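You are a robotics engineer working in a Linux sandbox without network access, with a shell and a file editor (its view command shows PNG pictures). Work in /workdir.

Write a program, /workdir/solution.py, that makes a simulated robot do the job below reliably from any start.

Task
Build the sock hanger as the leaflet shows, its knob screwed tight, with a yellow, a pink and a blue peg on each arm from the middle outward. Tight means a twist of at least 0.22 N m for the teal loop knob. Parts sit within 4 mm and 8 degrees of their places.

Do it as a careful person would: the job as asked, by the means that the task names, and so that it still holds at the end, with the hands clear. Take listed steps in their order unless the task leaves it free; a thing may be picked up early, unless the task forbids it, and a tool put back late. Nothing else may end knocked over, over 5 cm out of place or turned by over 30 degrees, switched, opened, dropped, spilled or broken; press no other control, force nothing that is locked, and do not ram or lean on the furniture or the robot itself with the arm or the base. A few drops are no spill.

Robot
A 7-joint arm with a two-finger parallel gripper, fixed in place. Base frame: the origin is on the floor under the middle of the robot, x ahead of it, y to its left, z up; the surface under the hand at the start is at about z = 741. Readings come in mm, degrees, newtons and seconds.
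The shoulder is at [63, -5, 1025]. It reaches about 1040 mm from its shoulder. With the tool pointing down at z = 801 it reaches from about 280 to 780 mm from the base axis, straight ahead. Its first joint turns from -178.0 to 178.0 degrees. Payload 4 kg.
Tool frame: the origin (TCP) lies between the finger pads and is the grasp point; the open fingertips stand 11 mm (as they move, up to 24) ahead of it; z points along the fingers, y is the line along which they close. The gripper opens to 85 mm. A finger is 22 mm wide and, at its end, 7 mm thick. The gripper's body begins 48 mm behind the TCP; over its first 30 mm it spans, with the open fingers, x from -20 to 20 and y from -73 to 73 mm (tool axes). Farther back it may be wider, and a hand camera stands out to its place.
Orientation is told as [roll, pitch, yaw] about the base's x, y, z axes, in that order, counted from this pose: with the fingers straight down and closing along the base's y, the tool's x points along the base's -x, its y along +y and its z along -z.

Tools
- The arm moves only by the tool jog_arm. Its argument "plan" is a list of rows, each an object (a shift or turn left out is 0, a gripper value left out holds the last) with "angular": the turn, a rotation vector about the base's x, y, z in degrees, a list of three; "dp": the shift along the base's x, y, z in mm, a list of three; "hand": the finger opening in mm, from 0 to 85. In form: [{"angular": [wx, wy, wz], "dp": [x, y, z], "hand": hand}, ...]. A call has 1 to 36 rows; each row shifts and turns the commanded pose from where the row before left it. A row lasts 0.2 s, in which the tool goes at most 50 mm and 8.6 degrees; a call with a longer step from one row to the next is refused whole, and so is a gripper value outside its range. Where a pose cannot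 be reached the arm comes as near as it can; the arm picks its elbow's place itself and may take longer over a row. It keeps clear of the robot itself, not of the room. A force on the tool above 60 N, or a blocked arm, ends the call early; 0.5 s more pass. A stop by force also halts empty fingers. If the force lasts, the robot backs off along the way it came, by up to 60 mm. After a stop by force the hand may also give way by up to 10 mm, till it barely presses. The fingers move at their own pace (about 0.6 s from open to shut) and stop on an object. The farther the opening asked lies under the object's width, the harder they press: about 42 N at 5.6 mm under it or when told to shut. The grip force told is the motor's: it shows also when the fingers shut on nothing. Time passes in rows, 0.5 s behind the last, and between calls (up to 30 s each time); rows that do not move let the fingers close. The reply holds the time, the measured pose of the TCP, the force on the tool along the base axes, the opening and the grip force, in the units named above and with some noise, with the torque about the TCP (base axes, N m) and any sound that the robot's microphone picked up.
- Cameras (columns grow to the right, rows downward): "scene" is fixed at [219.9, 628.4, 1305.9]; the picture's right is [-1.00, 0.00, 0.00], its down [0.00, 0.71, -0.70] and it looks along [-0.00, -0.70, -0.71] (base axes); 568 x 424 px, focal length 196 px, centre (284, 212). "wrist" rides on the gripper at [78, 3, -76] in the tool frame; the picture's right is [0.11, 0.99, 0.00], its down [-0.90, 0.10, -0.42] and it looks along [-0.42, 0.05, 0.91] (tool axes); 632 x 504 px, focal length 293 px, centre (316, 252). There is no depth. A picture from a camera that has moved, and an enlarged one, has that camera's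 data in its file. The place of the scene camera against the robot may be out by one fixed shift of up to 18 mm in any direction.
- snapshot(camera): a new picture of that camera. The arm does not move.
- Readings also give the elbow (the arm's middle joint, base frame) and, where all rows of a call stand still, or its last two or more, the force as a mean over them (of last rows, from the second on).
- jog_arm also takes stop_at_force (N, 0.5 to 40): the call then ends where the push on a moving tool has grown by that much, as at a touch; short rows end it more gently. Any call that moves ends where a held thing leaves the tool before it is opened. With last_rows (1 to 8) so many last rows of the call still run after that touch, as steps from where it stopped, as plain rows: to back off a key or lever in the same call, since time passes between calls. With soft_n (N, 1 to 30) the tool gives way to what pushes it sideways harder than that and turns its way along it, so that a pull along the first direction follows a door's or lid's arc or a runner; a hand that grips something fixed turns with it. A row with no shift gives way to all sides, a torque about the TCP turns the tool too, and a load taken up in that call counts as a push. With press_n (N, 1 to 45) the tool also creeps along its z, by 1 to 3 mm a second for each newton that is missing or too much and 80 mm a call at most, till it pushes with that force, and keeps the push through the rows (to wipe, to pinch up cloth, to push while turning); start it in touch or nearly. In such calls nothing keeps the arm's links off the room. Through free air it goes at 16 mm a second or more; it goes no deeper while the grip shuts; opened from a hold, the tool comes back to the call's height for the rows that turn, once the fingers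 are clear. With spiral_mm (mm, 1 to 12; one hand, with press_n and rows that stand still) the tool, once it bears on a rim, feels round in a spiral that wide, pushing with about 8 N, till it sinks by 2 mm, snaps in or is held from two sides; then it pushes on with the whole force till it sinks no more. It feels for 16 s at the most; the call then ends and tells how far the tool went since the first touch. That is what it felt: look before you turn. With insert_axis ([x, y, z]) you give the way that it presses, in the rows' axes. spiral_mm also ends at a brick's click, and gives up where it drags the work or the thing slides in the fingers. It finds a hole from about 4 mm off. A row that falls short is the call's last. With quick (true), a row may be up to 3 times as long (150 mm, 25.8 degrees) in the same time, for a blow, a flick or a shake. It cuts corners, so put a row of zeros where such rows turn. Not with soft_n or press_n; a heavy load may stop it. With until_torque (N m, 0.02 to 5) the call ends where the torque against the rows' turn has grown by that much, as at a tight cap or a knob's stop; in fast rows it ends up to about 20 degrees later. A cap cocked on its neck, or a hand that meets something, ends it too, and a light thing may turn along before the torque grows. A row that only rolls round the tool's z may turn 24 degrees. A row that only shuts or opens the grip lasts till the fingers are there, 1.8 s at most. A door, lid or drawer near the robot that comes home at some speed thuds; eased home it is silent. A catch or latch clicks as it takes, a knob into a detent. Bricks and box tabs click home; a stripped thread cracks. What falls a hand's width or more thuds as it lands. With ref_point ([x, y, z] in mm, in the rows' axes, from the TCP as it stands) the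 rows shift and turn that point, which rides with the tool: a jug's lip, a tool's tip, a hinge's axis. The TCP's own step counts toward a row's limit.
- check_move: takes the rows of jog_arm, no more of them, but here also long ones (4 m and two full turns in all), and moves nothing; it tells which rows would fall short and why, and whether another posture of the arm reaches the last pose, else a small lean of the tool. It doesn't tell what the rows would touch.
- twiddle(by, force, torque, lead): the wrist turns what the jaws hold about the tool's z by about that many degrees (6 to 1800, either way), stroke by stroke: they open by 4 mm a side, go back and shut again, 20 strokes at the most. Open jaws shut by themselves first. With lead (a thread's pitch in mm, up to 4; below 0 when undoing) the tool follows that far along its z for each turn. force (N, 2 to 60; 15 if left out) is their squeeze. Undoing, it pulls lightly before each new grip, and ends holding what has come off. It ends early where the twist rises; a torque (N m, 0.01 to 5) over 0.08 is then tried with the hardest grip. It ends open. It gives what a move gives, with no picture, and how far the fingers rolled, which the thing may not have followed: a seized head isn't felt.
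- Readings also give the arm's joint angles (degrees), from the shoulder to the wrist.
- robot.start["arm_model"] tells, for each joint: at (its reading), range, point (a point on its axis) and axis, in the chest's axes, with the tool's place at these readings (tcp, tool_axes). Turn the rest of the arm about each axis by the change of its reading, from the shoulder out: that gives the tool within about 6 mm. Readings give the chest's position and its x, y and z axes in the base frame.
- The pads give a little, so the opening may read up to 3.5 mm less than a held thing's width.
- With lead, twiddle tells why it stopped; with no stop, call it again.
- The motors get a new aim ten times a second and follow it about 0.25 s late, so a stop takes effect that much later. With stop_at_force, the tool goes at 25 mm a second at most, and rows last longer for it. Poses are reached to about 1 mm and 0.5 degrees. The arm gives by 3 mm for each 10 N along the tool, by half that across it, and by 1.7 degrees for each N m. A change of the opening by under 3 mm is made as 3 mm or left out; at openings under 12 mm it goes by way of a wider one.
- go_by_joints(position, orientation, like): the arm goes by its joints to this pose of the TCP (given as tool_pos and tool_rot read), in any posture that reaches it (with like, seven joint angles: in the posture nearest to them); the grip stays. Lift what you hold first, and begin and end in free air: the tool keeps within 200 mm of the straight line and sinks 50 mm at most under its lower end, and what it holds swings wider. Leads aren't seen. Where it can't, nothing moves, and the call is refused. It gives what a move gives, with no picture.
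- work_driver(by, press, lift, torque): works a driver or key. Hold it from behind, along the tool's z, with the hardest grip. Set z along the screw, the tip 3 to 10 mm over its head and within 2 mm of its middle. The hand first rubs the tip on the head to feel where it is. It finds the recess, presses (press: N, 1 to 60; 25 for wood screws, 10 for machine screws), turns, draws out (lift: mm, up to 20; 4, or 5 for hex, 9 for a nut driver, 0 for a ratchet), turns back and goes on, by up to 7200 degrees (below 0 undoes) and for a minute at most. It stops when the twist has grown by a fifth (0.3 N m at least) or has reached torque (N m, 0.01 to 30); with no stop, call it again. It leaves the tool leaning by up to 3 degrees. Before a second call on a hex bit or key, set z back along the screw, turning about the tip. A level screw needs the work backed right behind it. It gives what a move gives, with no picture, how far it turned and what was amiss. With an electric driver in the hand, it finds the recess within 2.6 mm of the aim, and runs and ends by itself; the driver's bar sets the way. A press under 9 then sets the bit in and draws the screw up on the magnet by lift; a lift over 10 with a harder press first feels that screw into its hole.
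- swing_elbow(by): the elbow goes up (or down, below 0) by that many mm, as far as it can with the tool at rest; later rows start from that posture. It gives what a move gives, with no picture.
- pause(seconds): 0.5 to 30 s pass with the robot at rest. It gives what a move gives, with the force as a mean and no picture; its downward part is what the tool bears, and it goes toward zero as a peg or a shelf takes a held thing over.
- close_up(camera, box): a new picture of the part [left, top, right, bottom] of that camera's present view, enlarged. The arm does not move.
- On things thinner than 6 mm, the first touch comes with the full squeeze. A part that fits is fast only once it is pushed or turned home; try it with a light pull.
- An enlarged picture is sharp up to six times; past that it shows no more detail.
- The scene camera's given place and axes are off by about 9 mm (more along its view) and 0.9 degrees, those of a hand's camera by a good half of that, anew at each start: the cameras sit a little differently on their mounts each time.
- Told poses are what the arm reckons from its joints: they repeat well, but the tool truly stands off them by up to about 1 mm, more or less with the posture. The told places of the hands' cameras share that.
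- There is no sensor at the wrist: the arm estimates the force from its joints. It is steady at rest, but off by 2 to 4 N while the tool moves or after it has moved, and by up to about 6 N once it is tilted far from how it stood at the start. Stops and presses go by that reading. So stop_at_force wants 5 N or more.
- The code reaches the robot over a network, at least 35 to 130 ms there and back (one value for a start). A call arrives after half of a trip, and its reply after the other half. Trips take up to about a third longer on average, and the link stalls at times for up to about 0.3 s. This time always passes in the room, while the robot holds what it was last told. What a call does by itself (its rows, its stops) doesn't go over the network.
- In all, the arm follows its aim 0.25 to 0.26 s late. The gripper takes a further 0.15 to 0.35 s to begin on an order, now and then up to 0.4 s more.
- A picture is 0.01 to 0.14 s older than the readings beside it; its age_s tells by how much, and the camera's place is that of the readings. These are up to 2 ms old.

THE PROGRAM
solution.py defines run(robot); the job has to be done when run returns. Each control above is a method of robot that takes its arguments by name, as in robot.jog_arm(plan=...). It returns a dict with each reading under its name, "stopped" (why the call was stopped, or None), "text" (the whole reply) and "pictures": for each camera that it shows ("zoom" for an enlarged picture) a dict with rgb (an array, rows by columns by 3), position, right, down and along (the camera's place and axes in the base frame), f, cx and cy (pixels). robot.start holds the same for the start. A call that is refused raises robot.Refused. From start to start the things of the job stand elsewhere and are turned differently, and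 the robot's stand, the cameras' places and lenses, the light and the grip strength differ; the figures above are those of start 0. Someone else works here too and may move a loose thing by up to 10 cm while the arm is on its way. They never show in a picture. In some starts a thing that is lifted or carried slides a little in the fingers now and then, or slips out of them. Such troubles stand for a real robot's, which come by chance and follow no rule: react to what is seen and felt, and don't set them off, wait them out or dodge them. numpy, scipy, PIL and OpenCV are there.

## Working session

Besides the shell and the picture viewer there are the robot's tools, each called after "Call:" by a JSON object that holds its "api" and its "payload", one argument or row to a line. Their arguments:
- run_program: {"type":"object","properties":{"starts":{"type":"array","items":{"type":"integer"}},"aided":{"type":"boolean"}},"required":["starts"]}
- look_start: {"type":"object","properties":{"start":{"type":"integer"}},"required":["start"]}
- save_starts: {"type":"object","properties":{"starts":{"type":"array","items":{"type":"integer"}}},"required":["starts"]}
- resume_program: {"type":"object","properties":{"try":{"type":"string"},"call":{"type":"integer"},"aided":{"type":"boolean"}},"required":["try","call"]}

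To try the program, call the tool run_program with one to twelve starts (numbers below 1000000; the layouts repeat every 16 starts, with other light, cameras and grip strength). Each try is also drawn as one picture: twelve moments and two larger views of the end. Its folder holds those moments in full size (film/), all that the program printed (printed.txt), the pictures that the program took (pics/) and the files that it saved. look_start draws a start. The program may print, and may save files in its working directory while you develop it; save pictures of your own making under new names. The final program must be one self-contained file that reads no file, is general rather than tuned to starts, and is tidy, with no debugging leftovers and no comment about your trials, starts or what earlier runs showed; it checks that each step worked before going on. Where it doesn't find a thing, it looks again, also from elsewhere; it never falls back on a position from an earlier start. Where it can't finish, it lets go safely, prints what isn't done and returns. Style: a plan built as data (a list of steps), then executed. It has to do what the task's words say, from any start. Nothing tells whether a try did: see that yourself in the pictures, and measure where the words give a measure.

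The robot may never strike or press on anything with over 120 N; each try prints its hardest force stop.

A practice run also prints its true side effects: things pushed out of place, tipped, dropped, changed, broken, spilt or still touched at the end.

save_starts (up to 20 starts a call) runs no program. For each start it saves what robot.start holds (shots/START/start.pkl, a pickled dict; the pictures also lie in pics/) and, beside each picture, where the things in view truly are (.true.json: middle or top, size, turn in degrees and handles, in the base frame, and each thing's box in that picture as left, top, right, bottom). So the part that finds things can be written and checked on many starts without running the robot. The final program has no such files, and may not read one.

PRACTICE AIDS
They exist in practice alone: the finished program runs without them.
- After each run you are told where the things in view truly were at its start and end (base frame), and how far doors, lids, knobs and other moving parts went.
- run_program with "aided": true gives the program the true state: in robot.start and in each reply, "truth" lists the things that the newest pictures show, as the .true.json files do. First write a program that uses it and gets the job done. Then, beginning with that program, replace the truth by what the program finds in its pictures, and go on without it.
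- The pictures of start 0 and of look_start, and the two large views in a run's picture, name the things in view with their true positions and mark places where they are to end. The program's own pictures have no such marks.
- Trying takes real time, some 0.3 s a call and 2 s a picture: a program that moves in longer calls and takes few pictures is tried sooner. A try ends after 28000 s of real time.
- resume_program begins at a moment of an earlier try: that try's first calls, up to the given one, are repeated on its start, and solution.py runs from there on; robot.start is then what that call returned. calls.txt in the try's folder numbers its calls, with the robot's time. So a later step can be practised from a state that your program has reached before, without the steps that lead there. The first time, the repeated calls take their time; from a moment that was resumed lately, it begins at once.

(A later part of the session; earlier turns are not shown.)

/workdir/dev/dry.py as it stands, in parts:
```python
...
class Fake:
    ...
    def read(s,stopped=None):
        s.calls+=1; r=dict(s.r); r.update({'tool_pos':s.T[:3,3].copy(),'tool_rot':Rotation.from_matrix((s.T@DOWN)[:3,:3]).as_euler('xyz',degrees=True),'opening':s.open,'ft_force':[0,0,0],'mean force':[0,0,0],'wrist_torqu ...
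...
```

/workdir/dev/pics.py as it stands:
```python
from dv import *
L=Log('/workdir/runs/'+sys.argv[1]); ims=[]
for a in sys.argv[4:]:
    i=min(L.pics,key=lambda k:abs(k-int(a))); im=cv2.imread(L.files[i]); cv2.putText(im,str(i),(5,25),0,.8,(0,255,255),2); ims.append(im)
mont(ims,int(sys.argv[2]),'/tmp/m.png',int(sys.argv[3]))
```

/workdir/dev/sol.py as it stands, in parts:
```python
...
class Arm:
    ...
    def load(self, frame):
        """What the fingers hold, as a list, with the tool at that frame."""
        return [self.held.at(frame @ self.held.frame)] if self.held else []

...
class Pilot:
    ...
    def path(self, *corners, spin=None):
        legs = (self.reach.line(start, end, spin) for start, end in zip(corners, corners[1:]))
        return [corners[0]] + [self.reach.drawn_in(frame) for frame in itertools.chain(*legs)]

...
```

```bash
cd /workdir; awk -F'[][]' '$2>=40 && $2<395' runs/026_start46/out.txt | grep -v "wring\|entered" | cut -c1-170
```

```text
[44]   by joints [38.1, 53.2, -0.8, 16.6, -23.5, 100.4, 11.4] [ 38.39  53.33   0.    16.39 -23.97 100.61  11.24] None
[47]   righted 24.66
[47]   righted 17.20
[47]   righted 16.90
[47]   righted 19.25
[47] stock arm [401.4 566.8 775.2  -7.8   0.3 -17.8] 1.00
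[47] stock arm [390.1 607.5 775.2   0.6   0.2  -3.7] 1.00
[47] stock arm [407.9 660.  774.9   0.9  -0.   -6.4] 0.98
[47] stock arm [518.1 711.1 771.5   0.2  13.2 159.6] 0.97
[47] stock cover [ 610.1  663.1  756.    -1.5    1.9 -178.1] 0.95
[47] stock knob [ 591.   574.2  747.    -1.1    0.7 -117.4] 0.96
[47] scale 97.52 table 740.62 fix [ 1.   2.8  8.9 -0.2  0.3 -0.4]
[47] SAVED arm
[47] take arm [401.4 566.8 775.2  -7.8   0.3 -17.8] grip [ 74.9   0.   23.  180.   24.  180. ] 24.48 1.62 10
[51]   hanger [ 0.3  0.4 -0.  -0.  -0.  -0.1] 1.00
[53]   seen [ 0.   0.8 -0.2  6.3 -0.5  0. ] 0.97
[53]   righted 39.16
[58]   shut 24.90 [-0.2  0.7 -0.1 -0.3 -0.3  0. ] [-1.79 -1.54  2.24]
[63]   hanger [-0.   0.4  0.   0.   0.   0.1] 0.88
[65]   held [-0.1 -0.  -0.3  1.3  0.   0.2] 1.00 24.40 
[65]   host [-0.  -0.4 -0.  -0.   0.  -0.1] 1.00
[67]   held [ 0.  -0.  -0.   0.1 -0.   0. ] 0.99 24.40 
[67]   host [-0.1  0.  -0.  -0.   0.  -0.1] 1.00
[73]   held [ 0.1 -0.  -0.  -0.1 -0.   0. ] 1.00 24.40 
[73]   down 1 [ 0.1 -0.4  1.3  0.3  0.1  0. ] [0.18 0.66 0.07]
[76]   sighting arm 2 [ 0.7 -0.4 -0.3 -0.1  2.  -0. ] 1.00
[76] SAVED arm
[76] take arm [390.1 607.5 775.2   0.6   0.2  -3.7] grip [ 11.4   0.   26.9 180.   12.  180. ] 24.48 0.07 10
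[81]   hanger [ 0.1  0.1  0.   0.  -0.   0.1] 1.00
[83]   seen [-0.1 -0.2  0.  -0.6 -0.4 -0. ] 1.00
[83]   righted 62.40
[88]   shut 24.40 [-0.6  0.  -0.8  0.2 -0.1 -0. ] [-2.05 -0.36  3.63]
[92]   hanger [-0.2 -0.  -0.   0.   0.   0.1] 0.97
[94]   held [-0.  -0.  -0.5 -0.  -0.1  0.2] 0.99 24.40 
[94]   host [ 0.6  0.1 -0.  -0.  -0.   0.2] 0.99
[96]   held [-0.  0.  0.  0.  0. -0.] 1.00 24.40 
[96]   host [ 0.1 -0.1 -0.   0.  -0.   0. ] 0.99
[102]   held [-0.1  0.   0.1 -0.1  0.  -0.1] 1.00 24.40 
[102]   down 1 [0.  0.3 1.1 0.2 0.2 0. ] [ 1.11 -0.51  0.72]
[105]   sighting arm 3 [ 0.6 -0.1  0.6  0.   2.1 -0.4] 1.00
[105] SAVED arm
[105] take arm [407.9 660.  774.9   0.9  -0.   -6.4] grip [  8.9   0.   27.5 180.   24.  180. ] 24.48 0.28 10
[110]   seen [-0.1 -0.5  0.4 -0.9 -0.1 -0. ] 1.00
[110]   righted 73.00
[115]   shut 24.40 [ 1.2  0.1  0.1 -0.1  0.1 -0.2] [-0.19 -0.76  2.48]
[119]   hanger [-0.3 -0.1 -0.   0.   0.   0. ] 0.99
[121]   held [-0.9 -0.1 -0.7  0.  -0.1  0.2] 1.00 24.40 
[121]   host [-0.1  0.4 -0.   0.   0.   0.1] 1.00
[123]   held [-0.   0.  -0.  -0.1 -0.  -0. ] 0.99 24.40 
[123]   host [-0.1  0.3 -0.   0.   0.   0. ] 1.00
[129]   held [ 0.2  0.  -0.   0.1  0.  -0. ] 0.99 24.40 
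[129]   down 1 [ 0.8 -0.2  1.  -0.1  0.1 -0.1] [ 1.06 -0.48  1.  ]
[132]   sighting arm 4 [ 1.4 -0.  -0.5 -0.2  2.  -0.5] 1.00
[132] SAVED arm
[132] take arm [518.1 711.1 773.    0.2  13.2 159.6] grip [  35.     9.6   18.6 -156.     0.  -180. ] 24.48 2.98 2.50
[137]   seen [-0.4 -0.2 -1.   0.1 -0.   0. ] 1.00
[137]   righted 46.06
[142]   shut 11.30 [ 1.5 -3.3 -3.9  0.  -0.4  0.2] [-1.1  -0.28  8.73]
[144] Trying again to set the four arms into the hub, as the fingers did not get the arm.
[147]   hanger [ 0.  0.  0. -0.  0. -0.] 0.00
[152]   by joints [24.6, -0.9, 23.5, 86.4, -33.7, 83.4, 39.5] [  0.78  -0.17   0.    85.9  -34.48  83.54  39.87] None
[154]   hanger sought [ 0.5 -0.4 -0.   0.   0.  -0.1] 0.95
[158]   sighting arm 1 [-0.5 -0.1  0.8  0.6  0.7 -0.4] 0.00
[165]   track tray [ 0.4  0.   0.1 -0.  -0.  -0. ] 0.62
[165]   righted 29.46
[173]   righted 29.76
[173] stock arm [519.5 708.  764.5  70.8   5.5 164.4] 0.74
[173] SAVED arm
[173] take arm [519.5 708.  765.9  70.8   5.5 164.4] grip [ 34.7  19.8   5.6 -90.    0.  168. ] 11.12 1.60 10
[178]   seen [-0.1 -1.1  0.1 -1.1  0.2  1. ] 0.81
[178]   righted 40.35
[183]   shut 11.30 [ 0.3 -0.8 -1.3  0.1 -0.4  0.4] [-0.61 -0.01  4.71]
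[184] set down [ 549.3  582.2  786.5   55.    -0.1 -164. ]
[188]   held [-0.5  2.  -0.   0.8 -0.2 -1.3] 1.00 11.30 
[199]   track tray [ 0.9 -0.5  0.1 -0.  -0.   0. ] 0.68
[199]   righted 5.57
[199] stock arm [ 552.1  574.5  775.7   -0.4    0.2 -165. ] 1.00
[199] SAVED arm
[199] take arm [ 552.1  574.5  776.3   -0.4    0.2 -165. ] grip [ 16.6   0.   26.9 180.   12.    0. ] 24.48 3.07 10
[203]   hanger [ 0.5  0.4  0.   0.  -0.  -0. ] 0.99
[205]   seen [ 0.1  0.2 -1.   0.2 -0.1  0. ] 0.99
[205]   righted 20.76
[210]   shut 24.40 [0.1 0.1 0.3 0.1 0.1 0.3] [-1.35 -2.13  3.6 ]
[214]   hanger [ 0.3  0.2 -0.  -0.   0.  -0. ] 1.00
[216]   held [ 0.5 -0.  -0.4  0.1  0.1 -0. ] 0.99 24.40 
[216]   host [ 0.3  0.  -0.  -0.  -0.   0. ] 1.00
[218]   held [ 0. -0.  0. -0. -0. -0.] 1.00 24.40 
[218]   host [-0.3 -0.1 -0.   0.  -0.  -0. ] 0.99
[224]   held [-0.   0.  -0.1 -0.  -0.  -0. ] 1.00 24.40 
[224]   down 1 [-0.1 -0.3  0.9 -0.   0.1 -0.1] [0.13 0.62 0.04]
[227]   sighting arm 1 [ 0.5 -0.3 -0.1 -0.6  2.3 -0.3] 0.87
[227] SAVED cover
[227] take cover [ 609.7  662.2  757.8   -0.5    1.3 -179.8] grip [   3.1    3.1   20.7  180.   -30.  -135. ] 53.64 0.44 10
[232]   seen [-1.  -0.8  1.1  0.1 -1.7 -0. ] 1.00
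[237]   shut 54.50 [ 0.2  0.6  0.4 -0.1  0.1  0. ] [-0.48 -1.27  2.62]
[241]   hanger [ 0.1 -0.4  0.   0.  -0.   0.1] 0.94
[243]   held [-0.8 -0.5 -0.4  1.2  1.5 -0.9] 0.87 54.50 
[243]   host [-0.3  0.4 -0.   0.  -0.   0.1] 0.99
[245]   held [ 0.   0.  -0.   0.4  0.1 -0.2] 0.88 54.50 
[245]   host [ 0.1 -0.3 -0.   0.  -0.   0. ] 0.99
[251]   held [ 0.  -0.1 -0.1 -0.3 -0.2  0.2] 0.96 54.50 
[251]   down 1 [-0.1 -1.   3.  -0.5  0.   0.1] [ 0.85 -0.71  2.22]
[254]   sighting cover [ 0.3  0.8  3.4 -1.1  0.2 30.5] 0.92
[254] SAVED knob
[254] take knob [ 590.7  574.3  750.8    1.2    1.9 -114.7] grip [  2.4  -0.6  28.8 180.  -12.  165. ] 31.79 0.07 10
[258]   hanger [ 0.2  1.1 -0.   0.  -0.  -0.7] 1.00
[260]   seen [-0.8  0.8 -0.  -0.2 -0.4  0.2] 0.89
[265]   shut 31.90 [-0.2  0.  -0.6 -0.   0.   0.1] [-1.19 -0.67  1.31]
[269]   hanger [ 0.1  0.1 -0.   0.  -0.  -0.1] 0.89
[271]   held [ 0.2 -0.1 -0.3 -1.4 -3.1 -0. ] 0.92 31.90 
[271]   host [-0.4 -0.   0.  -0.  -0.   0.1] 0.90
[273]   held [ 0.  -0.  -0.1 -0.   0.2 -0. ] 0.90 31.90 
[273]   host [ 0.1  0.   0.   0.  -0.  -0. ] 0.92
[276]   stir 3.50 [0.05 0.1  0.09] [-1.76 -2.01  6.46]
[280]   held [ 0.2 -0.  -0.1 -0.2 -0.4 -0.2] 0.85 31.90 
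[280]   down 1 [-0.4  0.6  3.3  0.  -0.3 -0.6] [-0.23 -0.29  2.96]
[283]   sighting knob [-0.2  0.1  3.5 -0.6  0.2 72.7] 0.86
[283] SAVED tighten
[287]   hanger [ 0.5  0.5 -0.  -0.   0.  -0.3] 0.96
[289]   seen [ 1.5 -0.2  0.   0.  -0.   0.6] 0.87
[327] twists [0.33 0.1  0.42 0.49] 30.80
[331]   hanger [-2.7 -0.  -0.   0.  -0.  -2.3] 0.76
[334]   by joints [37.9, 11.2, -0.1, 67.0, -0.6, 86.9, 31.7] [38.25 11.18  0.   67.03 -0.42 86.8  31.6 ] None
[338]   sighting arm 1 [ 0.  -2.7  0.3  2.3  0.3  0.4] 0.41
[340]   hanger [ 0.  -0.3 -0.  -0.  -0.  -0. ] 0.83
[344]   sighting arm 1 [ 0.8 -0.4 -0.9 -0.3 -0.1 -4.2] 0.95
[344] Trying again to screw the knob tight, as the hand has no room over the arm.
[346]   hanger [ 0.3  0.4 -0.  -0.  -0.   0. ] 0.92
[353] SAVED tighten
[358]   hanger [-0.1 -0.2 -0.   0.  -0.  -0.1] 0.90
[360]   seen [-0.8 -0.1  0.4  0.   0.   0. ] 0.85
[377] twists [0.54 0.55] 31.00
[381]   hanger [ 0.  -0.  -0.  -0.  -0.  -0.2] 0.96
[385]   sighting arm 1 [-0.  -0.5  0.3 -0.5  0.1 -4.1] 1.00
[387]   hanger [-0.   0.1 -0.   0.  -0.   0. ] 0.96
[391]   sighting arm 1 [ 1.1 -0.2 -1.  -0.  -0.1 -4.1] 0.94
[391] Trying again to screw the knob tight, as the hand has no room over the arm.
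[393]   hanger [ 0.4  0.  -0.   0.  -0.  -0. ] 0.93
```

```bash
cd /workdir && awk -F'[][]' '$2>=585 && $2<765' runs/026_start52/out.txt | grep -v "wring\|entered" | cut -c1-170
```

```text
[585]   pressed 5 5.50 8.62
[586]   down 1 [-0.1  1.2  0.6  0.3  0.2  0.1] [-0.74 -0.65  5.92]
[589]   sighting pink peg on arm 3 [-0.   1.2  1.2 -0.5 -0.4  0.4] 0.47
[592]   hanger [ 0.1 -0.1 -0.   0.  -0.   0.1] 0.90
[599]   sighting pink peg on arm 3 [-0.4  0.5  1.   0.2  0.4  0.2] 0.73
[599] SAVED pink peg
[599] take pink peg [536.6  17.9 817.2  -0.2  -0.1 -96.3] grip [  0.    5.3  28.9 180.   24.   90. ] 11.66 0.28 10
[604]   seen [ 0.6 -0.1 -0.   0.  -0.   0.3] 0.95
[609]   shut 11.50 [ 0.4 -0.2  0.  -0.2  0.1 -0.3] [0.21 0.37 1.12]
[614]   hanger [ 0.6 -0.1 -0.  -0.   0.  -0.1] 0.94
[616]   held [ 0.2  0.4 -0.3  0.7 -0.3  0.2] 0.35 11.50 
[616] Trying again to hang a pink peg in each middle slot, as the pink peg sits askew in the fingers.
[616] set down [536.6  17.9 817.2  -0.2  -0.1 -96.3]
[620]   held [ 0.2 -0.2 -0.1  0.7 -0.3  0.4] 0.81 11.50 
[622]   held [ 0.1  0.8 -0.1 -1.1  0.2 -0.2] 0.75 11.50 
[632]   pressed 4 5.08 9.76
[633]   down 1 [-0.   0.1  0.2  0.1 -0.2 -0. ] [-0.4  -0.05  4.53]
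[638]   hanger [-0.7  1.5 -0.  -0.   0.   0.7] 1.00
[645] SAVED pink peg
[645] take pink peg [531.2 -30.6 817.2  -0.2  -0.1 -96.3] grip [  0.    5.3  28.9 180.   24.   90. ] 11.66 0.28 10
[651]   seen [ 0.2 -0.2 -0.   0.  -0.   0.2] 0.93
[656]   shut 11.50 [ 0.4  0.4 -0.6  0.2 -0.2 -0.2] [ 0.13  0.25 -0.23]
[661]   hanger [ 0.6 -1.7 -0.  -0.   0.  -0.7] 0.94
[663]   held [0.1 0.2 0.  1.1 0.3 0.1] 0.43 11.50 
[663]   host [-0.8 -0.  -0.3 -0.1 -0.   0.1] 1.00
[665]   held [ 0.  -0.1 -0.1 -0.6  0.1  0.2] 0.50 11.50 
[665]   host [ 0.1  0.1 -0.3 -0.1 -0.  -0. ] 1.00
[678]   pressed 7 4.85 8.10
[679]   down 1 [-0.4 -0.7 -0.  -0.3  0.   0.1] [-0.12  0.34  6.02]
[682]   sighting pink peg on arm 4 [   0.2    0.5    0.8   -0.6   -0.1 -179.8] 0.19
[685]   hanger [ 0.   0.2  0.  -0.   0.   0.3] 0.89
[691]   sighting pink peg on arm 4 [  1.    0.2   0.4  -0.3  -0.7 179.8] 0.68
[691] SAVED pink peg
[691] take pink peg [536.6  17.9 817.2  -0.2  -0.1 -96.3] grip [  0.    7.5  28.5 180.   35.   90. ] 11.66 0.60 10
[695]   seen [-0.1 -0.9 -0.   0.  -0.   0.5] 0.78
[700]   shut 11.50 [0.1 0.1 0.2 0.1 0.2 0.3] [-0.6   1.11 -0.65]
[705]   hanger [-0.2 -0.7 -0.   0.   0.  -0.3] 0.83
[707]   held [ 0.3  0.9 -1.   1.2  0.2 -0.1] 0.09 11.50 
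[707] Trying again to hang a pink peg in each middle slot, as the pink peg sits askew in the fingers.
[707] set down [531.2 -30.6 817.2  -0.2  -0.1 -96.3]
[711]   held [ 0.4  1.5 -0.1 -3.7 -0.1  0.1] 0.74 11.50 
[713]   held [ 0.  -0.1 -0.   0.   0.1 -0. ] 0.73 11.50 
[721]   pressed 2 6.60 8.51
[722]   down 1 [ 0.1  1.2  1.6  0.2  0.3 -0.2] [-1.21 -0.89  5.1 ]
[727]   hanger [ 0.  0. -0. -0.  0. -0.] 0.00
[731]   hanger sought [-0.1  0.6 -0.   0.   0.   0.2] 0.89
[734]   by joints [4.1, 3.2, 7.7, 95.9, -0.1, 65.9, -0.3] [-3.07  3.3   0.   95.69  0.22 66.01 -0.85] None
[741] SAVED pink peg
[741] take pink peg [531.2 -30.6 817.2  -0.2  -0.1 -96.3] grip [  0.    7.5  28.5 180.   35.   90. ] 11.66 0.60 10
[747]   seen [-0.3 -0.7 -0.  -0.   0.  -0.4] 0.76
[752]   shut 11.50 [ 0.1  0.6 -0.9 -0.1 -0.  -0.2] [-0.16  1.26  0.48]
[757]   hanger [ 0.3 -0.5 -0.   0.   0.  -0.2] 0.83
[759]   held [ 0.1  0.4 -0.3 -0.8  0.2 -0.2] 0.22 11.50 
[759] Trying again to hang a pink peg in each middle slot, as the pink peg sits askew in the fingers.
[759] set down [531.2 -30.6 817.2  -0.2  -0.1 -96.3]
[763]   held [ 0.2 -0.1  0.4  0.9 -0.1  0.8] 0.83 11.50 
```

```bash
cd /workdir && cat > dev/t58.py <<'E'
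import pickle,glob,sys,os,numpy as np
np.set_printoptions(linewidth=200,suppress=True,precision=1)
for d in sorted(sum((glob.glob('/workdir/runs/%s_start*'%r) for r in sys.argv[1:]),[])):
    L=pickle.load(open(d+'/log.pkl','rb')); tw=[i for i,l in enumerate(L) if l[0]=='twiddle']
    if not tw: continue
    last=None; out=[]
    for i in range(tw[0]-75,len(L)):
        T=L[i][2].get('truth') or ()
        st=[t for t in T if 'stand' in t['name']]; arms=[t for t in T if 'hanger arm' in t['name']]
        if not st or len(arms)<4 or any(a['centre'][2]<st[0]['centre'][2]+40 or a['centre'][2]>st[0]['centre'][2]+62 for a in arms): continue
        e=tuple(int((a['yaw']-st[0]['yaw'])%90-45) for a in arms)
        if last is None or max(abs(np.subtract(e,last)))>=1 and (i in tw or i<tw[0] or max(abs(np.subtract(e,last)))>=2): out.append('%d%s%s'%(i-tw[0],'T'*(i in tw),str(e).replace(' ',''))); last=e
    print(os.path.basename(d),len(tw),*out,'END',e)
E
python3 dev/t58.py 021 019; python3 - <<'E'
import re,glob,numpy as np
for d in sorted(glob.glob('/workdir/runs/02[46]_start*')):
    t=open(d+'/out.txt').read(); i=t.rindex('twists')
    ys={}
    for m in re.finditer(r'sighting (arm \d) \[(.*)\] (\S+)',t[i:]):
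        if float(m[3])>.6: ys[m[1]]=float(m[2].split()[5])
    print(d[-7:],list(ys.values()),re.findall(r'twists.* (\S+)\n',t)[0],re.findall(r'hanger (\[.*\])',t[t.index('twists'):])[0])
E
```

```text
019_start13 4 -67(0,0,0,0) 2T(0,1,0,0) 3T(1,0,1,0) 158(-4,0,0,0) END (-4, -1, -1, -1)
019_start15 3 -71(1,0,0,0) -70(0,0,0,0) -42(1,0,1,0) -41(0,0,0,0) 52(0,0,0,-3) 506(-2,-1,0,-3) END (-1, -1, 0, -3)
019_start3 4 -75(0,0,0,0) 3T(0,0,0,-1) END (1, 0, 1, 0)
019_start8 3 -67(1,0,0,0) -66(0,0,0,0) END (1, 0, 0, 0)
019_start9 3 -70(1,0,0,0) -68(0,0,0,0) 2T(-1,1,0,0) END (0, 1, 0, 0)
021_start15 3 -73(1,0,0,0) -71(0,0,0,0) -42(0,0,0,1) -40(0,0,0,0) 2T(-2,1,-1,0) END (-2, 0, -1, 1)
021_start16 3 -71(0,0,0,1) -69(0,0,0,0) 2T(1,-1,-1,0) 196(1,0,0,2) 232(1,2,0,2) END (1, 2, 0, 2)
021_start17 4 -75(0,0,0,0) END (1, 1, 0, -1)
021_start18 3 -75(0,0,0,0) 2T(1,1,0,1) 9(3,3,1,3) 42(2,2,0,1) END (1, 2, 0, 2)
021_start21 3 -75(0,0,0,0) 2T(-1,-1,0,0) END (-1, -1, 0, 0)
021_start23 3 -72(0,0,0,0) END (0, 0, 0, 0)
021_start27 4 -75(0,0,1,0) -73(0,0,0,0) 24(-1,-2,-1,-1) 60(-1,-2,-1,3) 62(0,-1,1,0) 262(-2,-2,0,-1) END (-2, -2, 1, -1)
021_start29 4 -71(0,0,0,0) 43(-2,0,0,0) END (-1, 1, 1, 0)
021_start3 4 -75(0,0,0,0) 3T(-1,0,-1,0) 208(2,0,0,1) 272(2,0,1,-1) END (2, 0, 1, -1)
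021_start8 3 -73(0,0,0,0) END (1, -1, 0, 0)
021_start9 3 -69(0,0,0,0) -42(0,0,0,1) -40(0,0,0,0) 5(1,0,0,3) 9(1,0,0,0) END (1, 0, -1, -1)
start32 [0.3, 0.2, -1.7, -0.3] 0.64] [-0.4  0.4 -0.  -0.   0.  -0. ]
start33 [-0.6, -0.4, -0.3, 0.1] 1.15] [-1.4  0.4 -0.   0.   0.  -0.3]
start34 [0.1, -1.3, -0.0, 0.5] -1.22] [ 1.5 -0.8 -0.  -0.  -0.  -3. ]
start35 [0.1, -0.5, 0.1, -0.1] -0.29] [ 0.8 -1.5 -0.   0.   0.  -3.1]
start36 [-1.1, -0.6, -1.5, 0.6] 0.51] [-1.1  1.9 -0.  -0.  -0.  -2.3]
start37 [-0.3, 0.7, 1.1, 0.2] -1.27] [-0.8  0.2  0.   0.  -0.  -0.7]
start38 [0.2, 1.0, -0.6, -1.2] -1.98] [ 0.3  0.2 -0.  -0.   0.  -0.2]
start39 [1.2, -1.3, 0.3, 0.9] 0.53] [ 1.  -1.1 -0.   0.  -0.  -1.9]
start40 [0.0, 0.1, 0.7, 0.1] -1.23] [-0.1  0.2 -0.  -0.   0.  -1. ]
start41 [0.4, -2.1, 0.4, 0.3] -0.72] [ 0.3  0.7 -0.  -0.  -0.  -1.1]
start42 [1.2, 1.9, -0.3, -1.2] 1.52] [-0.6  0.2 -0.  -0.  -0.  -2.8]
start43 [0.0, 1.7, -0.5, -0.3] 0.74] [ 1.5 -2.6 -0.   0.  -0.  -1.9]
start44 [0.1, 0.2, -0.1, 0.3] 44.90 [-0.2  0.1  0.   0.   0.  -2.8]
start45 [-1.4, -1.6, 0.5, 2.6] 21.40 [ 0.8  1.  -0.  -0.  -0.  -2.6]
start46 [-3.9] 30.80 [-2.7 -0.  -0.   0.  -0.  -2.3]
start47 [1.6, -0.3, -2.0, -0.1] 30.40 [-0.4  0.1 -0.   0.  -0.  -0.4]
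start48 [-0.2, 0.1, 0.9, -1.3] 45.20 [ 0.2  0.1  0.   0.   0.  -2.4]
start49 [-2.1, -0.7, -0.3, 1.0] 34.50 [-2.6  0.3 -0.   0.   0.  -2.4]
start50 [-1.0, 0.3, 1.1, -0.2] 39.90 [ 1.   1.  -0.  -0.   0.   0.3]
start51 [1.2, -0.3, 0.4, -0.0] 20.80 [-0.5 -1.3 -0.   0.  -0.  -1.3]
start52 [-0.2, 1.0, 0.1, -1.8] 20.30 [-2.5  0.1 -0.  -0.  -0.  -3.5]
start53 [-0.7, -0.3, -0.2, 2.7] 22.10 [-1.1 -0.1 -0.   0.  -0.  -0.7]
start54 [-0.0, -1.4, 0.5, 2.1] 23.30 [-1.2 -0.9 -0.  -0.   0.  -2.4]
start55 [-1.2, -0.3, -0.1, -0.4] 21.00 [-0.3 -2.1  0.   0.   0.  -1.5]
```

```bash
cd /workdir && python3 dev/pics.py 026_start52 3 500 589 616 620 663 707 759
```

```text
(no output)
```

View /tmp/m.png

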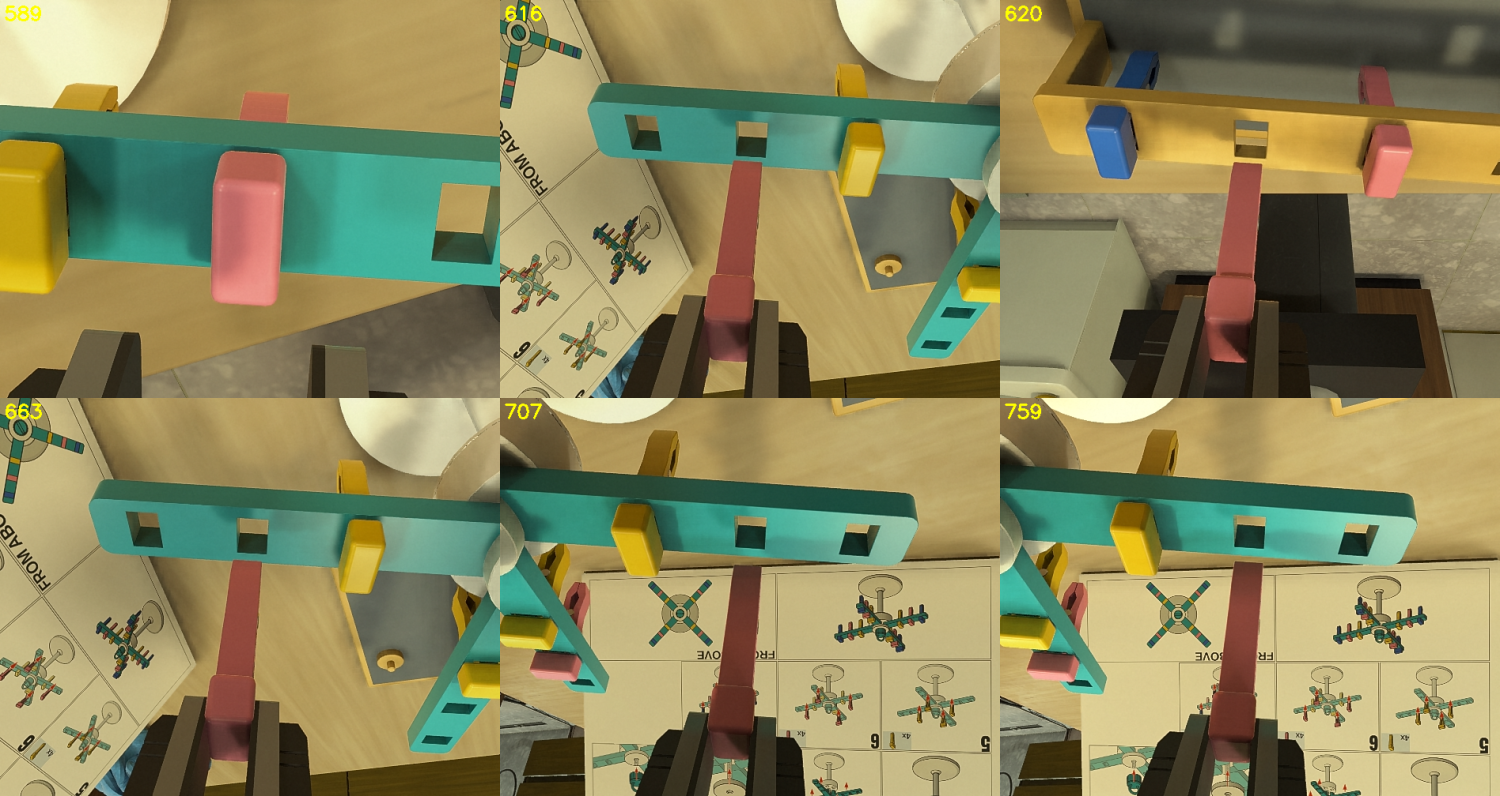

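```bash
cd /workdir && cat src/20_vision.py
```

```text
# ---------------------------------------------------------------- pictures and model fitting

# Hue in degrees, its tolerance, and the saturations between which a colour starts to count.
COLOURS = {"teal": (153, 41, 0.13, 0.28), "blue": (223, 15, 0.12, 0.30), "pink": (336, 18, 0.10, 0.24)}


def likeness(rgb, colour, rare=False):
    """How well each pixel of an image agrees with a part's colour, from 0 to 1.

    Wood can be nearly yellow, so where that colour should be rare it has to stand out.
    """
    hue, saturation, value = cv2.split(cv2.cvtColor(np.asarray(rgb, np.float32), cv2.COLOR_RGB2HSV))
    if colour == "any":
        return np.ones_like(hue)
    if colour == "white":
        return np.clip((0.36 - saturation) / 0.16, 0, 1) * np.clip((value - 70) / 70, 0, 1)
    if colour == "dark":
        return np.clip((32 - saturation * (value + 40)) / 12, 0, 1) * np.clip((170 - value) / 40, 0, 1)
    if colour == "yellow":
        depth = saturation * hue * (np.abs(hue - 50) < 16)
        return np.clip((depth - max(20, np.percentile(depth, 92) if rare else 0)) / 6, 0, 1)
    centre, width, dull, vivid = COLOURS[colour]
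    return (np.clip(1 + (width - np.abs(wrap(hue - centre))) / 11, 0, 1)
            * np.clip((saturation - dull) / (vivid - dull), 0, 1) * np.clip((value - 10) / 15, 0, 1))


class View:
    """A picture with its pinhole camera; fix corrects the camera's told pose."""

    def __init__(self, picture, fix=np.eye(4), balance=(1, 1, 1)):
        left, _, right = np.linalg.svd(np.stack([picture[key] for key in ("right", "down", "along")], 1))
        self.told = pose(left @ right, picture["position"])
        self.raw = np.asarray(picture["rgb"], np.float32)
        self.size = np.array(self.raw.shape[1::-1])
        self.focus = picture["f"]
        self.centre = np.array([picture["cx"], picture["cy"]]) - 0.5
        self.tool = None
        self.blockers = []
        self.correct(fix, balance)

    def correct(self, fix, balance):
        self.frame, self.rgb, self.blurs = self.told @ fix, self.raw * np.float32(balance), {}

    @property
    def eye(self):
        return self.frame[:3, 3]

    def project(self, points, frame=None):
        local = carry(inverse(self.frame if frame is None else frame), points)
        return self.focus * local[..., :2] / np.maximum(local[..., 2:], 1) + self.centre

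    def inside(self, pixels, border=3):
        return np.all((pixels > border) & (pixels < self.size - 1 - border), axis=-1)

    def rays(self, pixels):
        flat = (np.asarray(pixels, float) - self.centre) / self.focus
        return np.concatenate([flat, np.ones_like(flat[..., :1])], -1) @ self.frame[:3, :3].T

    def on_level(self, pixels, z):
        rays = self.rays(pixels)
        return self.eye + rays * (z - self.eye[2]) / np.minimum(rays[..., 2:], -1e-3)

    def sample(self, pixels, blur=1):
        if blur not in self.blurs:
            self.blurs[blur] = cv2.GaussianBlur(self.rgb, (0, 0), blur)
        return cv2.remap(self.blurs[blur], np.asarray(pixels, np.float32), None, cv2.INTER_LINEAR,
                         borderMode=cv2.BORDER_REPLICATE)

    def shows(self, points, others=(), margin=1.0):
        """Which points lie in the picture with nothing known in front of them."""
        seen = self.inside(self.project(points))
        for thing in itertools.chain(self.blockers, others):
            seen &= ~thing.hides(self.eye, points, margin)
        return seen


def colours_at(points, views, others=()):
    """The colours of those points that the views show."""
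    return np.vstack([view.sample(view.project(points)[None])[0][view.shows(points, others)] for view in views])


def along_loop(corners, spacing):
    """Evenly spaced points of a closed polygon, and its direction at each."""
    sides = np.roll(corners, -1, 0) - corners
    lengths = np.linalg.norm(sides, axis=1) + 1e-9
    ends = np.cumsum(lengths)
    count = max(8, int(ends[-1] / spacing))
    walked = (np.arange(count) + 0.5) * ends[-1] / count
    side = np.searchsorted(ends, walked)
    return corners[side] + sides[side] * (1 - (ends[side] - walked) / lengths[side])[:, None], unit(sides[side])


def contour(shape, eye, spacing):
    """The shape's edges as seen from an eye in its own frame.

    Gives points, for each the direction across its sight line that leads off the coloured
    face, and whether it belongs to the outline.
    """
    ahead = swing(UP, shape.middle - eye + 1e-6)[:3, :3]
    points, tangents, owners = [], [], []
    for number, solid in enumerate(shape.solids):
        local = (solid.points - eye) @ ahead
        order = cv2.convexHull(np.float32(1000 * local[:, :2] / np.maximum(local[:, 2:], 1)), returnPoints=False)
        loop, direction = along_loop(solid.points[order[:, 0]], spacing)
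        points.append(loop)
        tangents.append(direction)
        owners.append(np.full(len(loop), number))
    for rim in shape.rims:
        if unit(eye - rim.corners.mean(0))[2] * rim.facing > 0.15:
            loop, direction = along_loop(rim.corners, spacing * (0.6 if rim.hole else 1))
            keep = rim.hole | (np.sum(np.cross(direction, UP) * unit(eye - loop), 1) > 0.15)
            points.append(loop[keep])
            tangents.append(direction[keep] * rim.facing * (1 if rim.hole else -1))
            owners.append(np.full(keep.sum(), -1))
    points, tangents, owners = np.vstack(points), np.vstack(tangents), np.concatenate(owners)
    outline, keep = owners >= 0, np.ones(len(points), bool)
    for number, solid in enumerate(shape.solids):
        foreign = outline & (owners != number)
        keep[foreign] &= ~solid.crossed(eye, points[foreign], 0.05, beyond=1.03 if shape.distinct else 9)
        keep[~outline] &= ~solid.crossed(eye, points[~outline], -0.1)
    for solid in shape.extras:
        keep &= ~solid.crossed(eye, points, 0)
    return points[keep], unit(np.cross(tangents, points - eye))[keep], outline[keep]


@dataclass
class Edges:
    """Model points, and for each the plane through the eye in which the picture shows it."""
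    points: np.ndarray
    planes: np.ndarray
    weights: np.ndarray

    def misses(self, in_camera):
        return np.sum(carry(in_camera, self.points) * self.planes, 1)


def find_edges(thing, view, reach, others=()):
    """Searches the picture, up to reach mm across the thing's contour, for its edges."""
    eye = carry(inverse(thing.frame), view.eye)
    per_mm = view.focus / np.linalg.norm(eye - thing.shape.middle)
    points, across, outline = contour(thing.shape, eye, max(0.7, 4 / per_mm, reach / 3))
    keep = view.shows(carry(thing.frame, points), others)
    if keep.sum() < 8:
        return Edges(np.zeros((0, 3)), np.zeros((0, 3)), np.zeros(0))
    points, across, outline = points[keep], across[keep], outline[keep]
    pixels = view.project(carry(thing.frame, points))
    planes = across @ thing.frame[:3, :3].T @ view.frame[:3, :3]
    normals = unit(planes[:, :2])
    tangents = normals[:, ::-1] * (-1, 1)

    span = max(2.5, reach * per_mm)
    step = max(0.75, span / 24)
    offsets = step * np.arange(-int(span / step) - 4, int(span / step) + 5)
    line = pixels[:, None] + offsets[:, None] * normals[:, None]
    profile = np.mean([view.sample(line + side * 1.5 * tangents[:, None], 0.8 if step < 1.6 else 1.6)
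                       for side in (-1, 0, 1)], axis=0)
    like = likeness(profile, thing.shape.colour)
    slope = np.linalg.norm(profile[:, 2:] - profile[:, :-2], axis=2)[:, 2:-2]
    within, without = like[:, :-8], like[:, 8:]
    if thing.shape.colour == "white":
        light = profile.mean(2)
        darker = np.clip((light[:, :-8] - light[:, 8:]) / 10, 0.1, 1)
        within = np.maximum(within, 0.4) * np.where(outline[:, None], 1, darker)
    if thing.shape.colour == "teal":
        # A glossy face seen at a slant mirrors the table, yet stays greener than it.
        green = (profile[..., 1] - profile[..., 0]) / (profile[..., 1] + profile[..., 0] + 20)
        within = np.maximum(within, np.clip(5 * (green[:, :-8] - np.maximum(green[:, 8:], -0.13)), 0, 0.4))
    contrast = slope[:, 1:-1] / (slope[:, 1:-1] + 3 + 0.06 * profile[:, 4:-4].max(2))
    peak = (slope[:, 1:-1] >= slope[:, :-2]) & (slope[:, 1:-1] > slope[:, 2:])
    strength = peak * contrast * (0.1 + 0.9 * within) * np.where(outline[:, None], 1 - 0.6 * without, 1)
    best = np.argmax(strength * np.exp(-0.5 * (offsets[4:-4] / span) ** 2), 1)
    each = np.arange(len(points))
    before, top, after = (slope[each, best + k] for k in range(3))
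    found = offsets[4:-4][best] + step * np.clip((before - after) / (2 * (before - 2 * top + after) - 1e-6), -1, 1)

    flat = (pixels + found[:, None] * normals - view.centre) / view.focus
    planes = unit(np.c_[normals, -np.sum(normals * flat, 1)])
    return Edges(points, planes, np.clip((strength[each, best] - 0.08) / 0.17, 0, 1))


def nudge(motion):
    return shift(*motion[:3]) @ turn(*motion[3:6])


def joint_edges(things, view, reach, others):
    """The edges of several things, in the frame of the first."""
    found = [find_edges(thing, view, reach, [other for other in (*others, *things) if other is not thing])
             for thing in things]
    points = [carry(inverse(things[0].frame) @ thing.frame, edges.points) for thing, edges in zip(things, found)]
    return Edges(np.vstack(points), np.vstack([edges.planes for edges in found]),
                 np.concatenate([edges.weights for edges in found]))


def fit(guess, views, slack=(8, 8, 8, 10, 10, 10), reach=5.0, others=(), axes=np.eye(4), riders=()):
    """Refines the pose of a thing, and of the riders that move with it, on one or more views.

    Slack is the expected error of the guess along and about the given axes. The result's
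    quality is the share of its visible contour that lies on edges of the pictures.
    """
    pivot = pose(axes[:3, :3], guess.middle)
    start = inverse(pivot) @ guess.frame
    stiffness = 1 / np.r_[slack, np.full(3 * len(views) - 3, 0.3)] ** 2
    state = np.zeros(len(stiffness))
    pixel = max(np.linalg.norm(view.eye - guess.middle) / view.focus for view in views)
    finest = max(2.0 if riders else 0.5, 2.5 * pixel)

    def frame_in(number):
        sway = state[3 + 3 * number:6 + 3 * number] if number else np.zeros(3)
        return shift(*sway) @ pivot @ nudge(state) @ start

    def things_in(number):
        return [thing.at(frame_in(number) @ inverse(guess.frame) @ thing.frame) for thing in (guess, *riders)]

    for span in np.r_[reach, np.geomspace(max(reach, finest), finest, 3 if riders else 5)]:
        edges = [joint_edges(things_in(k), view, span, others) for k, view in enumerate(views)]
        for tolerance in span * np.array([0.6, 0.4, 0.25, 0.18]):
            normal, pull = np.diag(stiffness), stiffness * state
            for k, (view, seen) in enumerate(zip(views, edges)):
                frame = frame_in(k)
                misses = seen.misses(inverse(view.frame) @ frame)
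                planes = seen.planes @ view.frame[:3, :3].T
                slopes = np.zeros((len(misses), len(state)))
                slopes[:, :3] = planes @ pivot[:3, :3]
                levers = carry(inverse(pivot) @ frame, seen.points) - state[:3]
                slopes[:, 3:6] = np.radians(np.cross(levers, slopes[:, :3]))
                if k:
                    slopes[:, 3 + 3 * k:6 + 3 * k] = planes
                weights = seen.weights / (1 + (misses / tolerance) ** 2) ** 2 / (2 * tolerance) ** 2
                normal += slopes.T @ (slopes * weights[:, None])
                pull += slopes.T @ (misses * weights)
            state -= np.linalg.solve(normal, pull)
    hits = np.concatenate([seen.weights * (np.abs(seen.misses(inverse(view.frame) @ frame_in(k))) < 0.5 * finest)
                           for k, (view, seen) in enumerate(zip(views, edges))])
    return guess.at(frame_in(0), hits.sum() / max(len(hits), 30))


def fill(thing, views, others=()):
    """The share of the thing's visible inside that has its colour."""
    colours = colours_at(carry(thing.frame, thing.shape.core), views, others)
    return likeness(colours[None], thing.shape.colour).mean() if len(colours) > 3 else 0.0
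```

```bash
cd /workdir && cat src/30_scene.py; cat dev/dv.py | head -60
```

```text
# ---------------------------------------------------------------- what is where

ON_TABLE = (8, 8, 1, 0.2, 0.2, 4)
HANGING = (4, 4, 0.02, 0.02, 0.02, 10)
STANDING = (5, 5, 0.02, 0.01, 0.01, 3)


def hangs(part):
    return part.kind in PEGS and part.frame[2, 2] > 0.9


class Scene:
    """The table's height, the fixtures, the loose parts and the hanger as far as it is built."""

    def __init__(self):
        self.table = ROUGH_TABLE
        self.scale = 1.0
        self.kinds = {}
        self.fixtures = {}
        self.loose = []
        self.hanger = {}

    @property
    def stand(self):
        return self.hanger["stand"]

    def things(self, *but):
        return [thing for thing in (*self.fixtures.values(), *self.loose, *self.hanger.values()) if thing not in but]

    def clearance(self, moving, *but):
        return min([moving.bottom - self.table, ROOMY] + [thing.clearance(moving) for thing in self.things(*but)])

    def refit(self, thing, views, slack, reach=4.0, offset=(0, 0, 0)):
        """The thing as the views show it, with a quality that also counts its colour."""
        others = self.things(thing)
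        seen = fit(thing.at(shift(*offset) @ thing.frame), views, slack, reach, others)
        return seen.at(seen.frame, seen.quality * min(1, 1.15 * fill(seen, views, others)))

    def locate(self, thing, views, slack, offsets):
        """Refits the thing, and if that leaves doubt, also from the offsets."""
        seen = self.refit(thing, views, slack)
        if seen.quality < 0.8 and len(offsets):
            other = best(self.refit(thing, views, slack, offset=offset) for offset in offsets)
            return other if other.quality > seen.quality + 0.08 else seen
        return seen

    def righted(self, part, views, *but):
        """The part, or the arm rolled over if the views show its tenon's edges on the other side."""
        def shown(arm):
            bar, tenon = arm.shape.solids
            tenon = Thing("tenon", Shape("any", [tenon], extras=[bar]), arm.frame)
            return sum(np.sum(find_edges(tenon, view, 0.8, self.things(*but)).weights - 0.65) for view in views)

        if part.kind != "arm":
            return part
        note("  righted", shown(part) - shown(part.at(part.frame @ self.kinds["arm"].twins[0])))  #D
        return max(part, part.at(part.frame @ self.kinds["arm"].twins[0], part.quality), key=shown)

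    def rested(self, part):
        """The part's frame, raised by the little that would leave it sunk into the table or the tray."""
        supports = [self.fixtures["tray"].clearance(part)] if "tray" in self.fixtures else []
        sunk = -min(0, part.bottom - self.table, *supports)
        return shift(z=sunk if sunk < 4 else 0) @ part.frame

    def inland(self, points):
        """How far the points lie within the part of the table that the fixtures and the stand span."""
        feet = np.vstack([carry(thing.frame, thing.shape.wire) for thing in (*self.fixtures.values(), self.hanger["foot"])])
        edges = ConvexHull(feet[feet[:, 2] < self.table + 15, :2]).equations
        return -(points[..., :2] @ edges[:, :2].T + edges[:, 2]).max(-1)

    def on_foot(self):
        return [part for part in self.loose if np.linalg.norm((part.middle - self.stand.middle)[:2]) < self.scale * FOOT_RADIUS]

    def hanger_at(self, frame):
        return [thing.at(frame @ inverse(self.stand.frame) @ thing.frame) for thing in self.hanger.values()]

    def fit_hanger(self, frame, views):
        stand, *riders = self.hanger_at(frame)
        return fit(stand, views, STANDING, 5, self.things(*self.hanger.values()), riders=riders)

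    def move_hanger(self, frame):
        for thing, moved in zip(self.hanger.values(), self.hanger_at(frame)):
            thing.frame = moved.frame

    def find_hanger(self, views):
        """The stand, wherever near its last place the views show it with what it carries."""
        stand, frames = self.stand, []
        bars = [Solid(carry(inverse(stand.frame) @ thing.frame, thing.shape.solids[0].points))
                for thing in self.hanger.values() if thing.kind == "arm"]
        rests = [stand.frame @ turn(z=yaw) for yaw in range(0, 360, 4)]
        for view in views:
            chart = Chart(view, stand.frame[:3, 3], 320, 2.5)
            frames += spot_hub(chart, stand.shape, stand.frame[2, 3], 2)
            if bars:
                frames += [frame for _, frame in chart.spot(Shape("teal", bars), rests, likeness(chart.rgb, "teal"), 3)]
        found = best(self.fit_hanger(frame, views) for frame in frames + [stand.frame])
        twins = [self.fit_hanger(found.frame @ turn(z=yaw), views) for yaw in (0, 90, 180, 270)]
        return max(twins, key=lambda twin: twin.quality - gap(twin.frame, stand.frame)[1] / 1500)

    def spots(self, name, views, middle, half):
        """Guesses at things of a kind on the table, the rack or the hanger near a point, the likeliest first."""
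        kind, spots = self.kinds[name], []
        floors = self.table + self.scale * np.array([0, RAIL_HEIGHT + MAT_HEIGHT, HUB_HEIGHT + BAR_HEIGHT])
        floor = floors[np.argmin(np.abs(floors + 20 - middle[2]))]
        for view in views:
            chart = Chart(view, (*middle[:2], floor + 20), half, half / 120, self.things())
            like = likeness(chart.rgb, kind.shape.colour, rare=True)
            for (lie, height), first in itertools.product(kind.rests, (0, 180)):
                rests = [shift(z=floor + height) @ turn(z=yaw) @ lie @ shift(*-kind.shape.middle)
                         for yaw in range(first, first + 180, kind.yaw_step)]
                spots += chart.spot(kind.shape, rests, like, 5)
        return [Thing(name, kind.shape, frame, score) for score, frame in sorted(spots, key=lambda spot: -spot[0])]

    def find(self, name, views, middle, half, slack=(6, 6, 10, 8, 8, 8)):
        """The things of a kind, not known so far, that the views show near a point; the surest first."""
        def settled(guess):
            thing = self.refit(self.refit(guess, views, slack, 5), views, slack, 3)
            return thing.at(thing.frame, thing.quality * (0.8 if thing.bottom < self.table - 5 else 1))

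        def covers(front, thing):
            core = carry(thing.frame, thing.shape.core)
            return np.mean([front.hides(view.eye, core, 2, beyond=9) for view in views]) > 0.45

        tried, found = [], []
        for guess in self.spots(name, views, middle, half):
            if sum(covers(thing, guess) * (1 + 4 * (thing.quality > 0.75)) for thing in tried) < 8:
                tried.append(settled(guess))
        for thing in sorted(tried, key=lambda thing: -thing.quality):
            if thing.quality > 0.3 and not any(covers(better, thing) for better in found):
                twins = [settled(thing.at(thing.frame @ twin)) for twin in self.kinds[name].twins]
                found.append(self.righted(best([thing] + twins), views))
        return sorted(found, key=lambda thing: -thing.quality)

    def mats(self, name, views, middle, half):
        return [fit(guess, views, ON_TABLE, 8, self.things()) for guess in self.spots(name, views, middle, half)]

    def track(self, mat, riders, views):
        """Follows the tray or the rack, and what rides on it, if the views show that it has been nudged."""
        if np.mean([view.shows(mat.points) for view in views]) > 0.5:
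            others = self.things(mat, *riders)
            seen = fit(mat, views, ON_TABLE, 8, others)
            if seen.quality < 0.35:
                seen = best(fit(mat.at(mat.frame @ shift(*offset) @ turn(z=yaw)), views, ON_TABLE, 8, others)
                            for offset in circle(14, 0, 6) for yaw in (-7, 0, 7))
            note("  track", mat.kind, inverse(mat.frame) @ seen.frame, seen.quality)  #D
            if seen.quality > 0.35 and np.abs(seen.points - mat.points).max() > 4:
                for thing in (*riders, mat):
                    thing.frame = seen.frame @ inverse(mat.frame) @ thing.frame

    def hooks(self, rack):
        """The frames in which pegs hang in the rack."""
        return [rack.frame @ shift(*self.scale * np.array([rail * RAIL_PITCH, place * PEG_PITCH, RAIL_HEIGHT])) @ turn(z=90)
                for rail in (-1, 0, 1) for place in (-1.5, -0.5, 0.5, 1.5)]

    def pegs_on(self, rack, views):
        """The pegs that the views show hanging in the rack."""
        pegs, others = [], self.things(*self.loose) + [rack]
        for frame in self.hooks(rack):
            colours = colours_at(carry(frame, rectangle(3, 12, HEAD_HEIGHT - 2)), views, others)
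            for name in PEGS:
                shape = self.kinds[name].shape
                if len(colours) and likeness(colours[None], shape.colour).mean() > 0.45:
                    pegs.append(Thing(name, shape, frame))
        return pegs
import sys,pickle,glob,json,os
sys.path.insert(0,'/workdir/dev')
os.system('python3 /workdir/dev/build.py')
import sol
from sol import *
from mont import mont
np.set_printoptions(linewidth=200,suppress=True,precision=2)
def draw(view,things,others=(),col=(0,0,255)):
    im=np.clip(view.rgb[:,:,::-1],0,255).astype(np.uint8).copy()
    for t in things:
        eye=carry(inverse(t.frame),view.eye); per=view.focus/np.linalg.norm(eye-t.shape.middle)
        p,a,o=contour(t.shape,eye,max(.5,5/per)); P=carry(t.frame,p); k=view.shows(P,others)
        for u,kk in zip(view.project(P),k):
            if abs(u).max()<3000: cv2.circle(im,(int(u[0]*16),int(u[1]*16)),14,col if kk else (255,128,0),-1,cv2.LINE_AA,4)
        u=view.project(t.middle)
        if abs(u).max()<3000: cv2.putText(im,'%.2f'%t.quality,(int(u[0]),int(u[1])),0,.5,(255,255,255),1)
    return im
def desc(T): return np.r_[T[:3,3],Rotation.from_matrix(T[:3,:3]).as_euler('xyz',degrees=True)].round(2)
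def toolof(r): return pose(Rotation.from_euler('xyz',r['tool_rot'],degrees=True).as_matrix()@np.diag([-1.,1,-1]),r['tool_pos'])
from scipy.spatial import cKDTree
def fit_dims(names,cases,rounds=4,reach=1.0,verbose=True):
    """cases: (make(), frame, views)"""
    x0=np.array([getattr(sol,n) for n in names],float); x=x0.copy(); frames=[c[1] for c in cases]
    def setp(x):
        for n,v in zip(names,x): setattr(sol,n,float(v))
    for it in range(rounds):
        setp(x); H=np.eye(len(x))/4; g=(x-x0)/4; allr=[]
        for ci,(make,_,views) in enumerate(cases):
            t=fit(Thing('x',make(),frames[ci]),views,reach=1.5); frames[ci]=t.frame
            obs=[]
            for v in views:
                e=find_edges(t,v,reach if it<rounds-1 else reach/2); C=carry(inverse(v.frame)@t.frame,e.points); C=C-e.planes*(C*e.planes).sum(1)[:,None]; k=e.weights>.5; obs.append(C[k]/C[k,2:])
            def res(shape,m):
                out=[]
                for k,(v,o) in enumerate(zip(views,obs)):
                    F=shift(*(m[3+3*k:6+3*k] if k else (0,0,0)))@t.frame@nudge(m); M=inverse(v.frame)@F
                    p,a,_=contour(shape,inverse(M)[:3,3],.25); C=carry(M,p); A=a@M[:3,:3].T
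                    j=cKDTree(C[:,:2]/C[:,2:]).query(o[:,:2])[1]; out.append(((o*C[j,2:]-C[j])*A[j]).sum(1))
                return np.concatenate(out)
            n=3+3*len(views); sh=make(); r=res(sh,np.zeros(n)); allr.append(r)
            Jp=np.array([(res(sh,.02*np.eye(n)[i])-r)/.02 for i in range(n)]).T; Jx=[]
            for i in range(len(x)):
                setp(x+.02*np.eye(len(x))[i]); Jx.append((res(make(),np.zeros(n))-r)/.02)
            setp(x); Jx=np.array(Jx).T
            tol=[.5,.3,.15,.1,.1,.1,.1][it]
            w=(1/(1+(r/tol)**2)**2/.2**2)*(abs(Jx).max(1)<3)*(abs(Jp).max(1)<4)
            Hp=Jp.T@(Jp*w[:,None])+np.diag(np.r_[np.full(6,.01),np.full(n-6,1/.09)]); B=Jx.T@(Jp*w[:,None])
            H+=Jx.T@(Jx*w[:,None])-B@np.linalg.solve(Hp,B.T); g+=Jx.T@(r*w)-B@np.linalg.solve(Hp,Jp.T@(r*w))
        x=x-np.linalg.solve(H,g)
    setp(x); sd=np.sqrt(np.diag(np.linalg.inv(H)))
    print(', '.join('%s=%.2f(%.2f)'%a for a in zip(names,x,sd)),'| med',np.median(abs(np.concatenate(allr))).round(3))
    return [fit(Thing('x',c[0](),f),c[2],reach=1) for c,f in zip(cases,frames)]
class Log:
    def __init__(s,d):
        if isinstance(d,int): d=glob.glob('/workdir/runs/%03d_*'%d)[0]
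        s.d=d; s.L=pickle.load(open(d+'/log.pkl','rb')); s.files={}
        fs=sorted(glob.glob(d+'/pics/*.png'),key=lambda f:int(os.path.basename(f).split('_')[0]))
        fs=[f for f in fs if not os.path.basename(f).startswith('000_')]
        s.pics=[i for i,(n,kw,r) in enumerate(s.L) if i and r['pictures']]
        s.files=dict(zip(s.pics,fs[-len(s.pics):] if len(fs)-len(s.pics) in (1,2) else fs))
```

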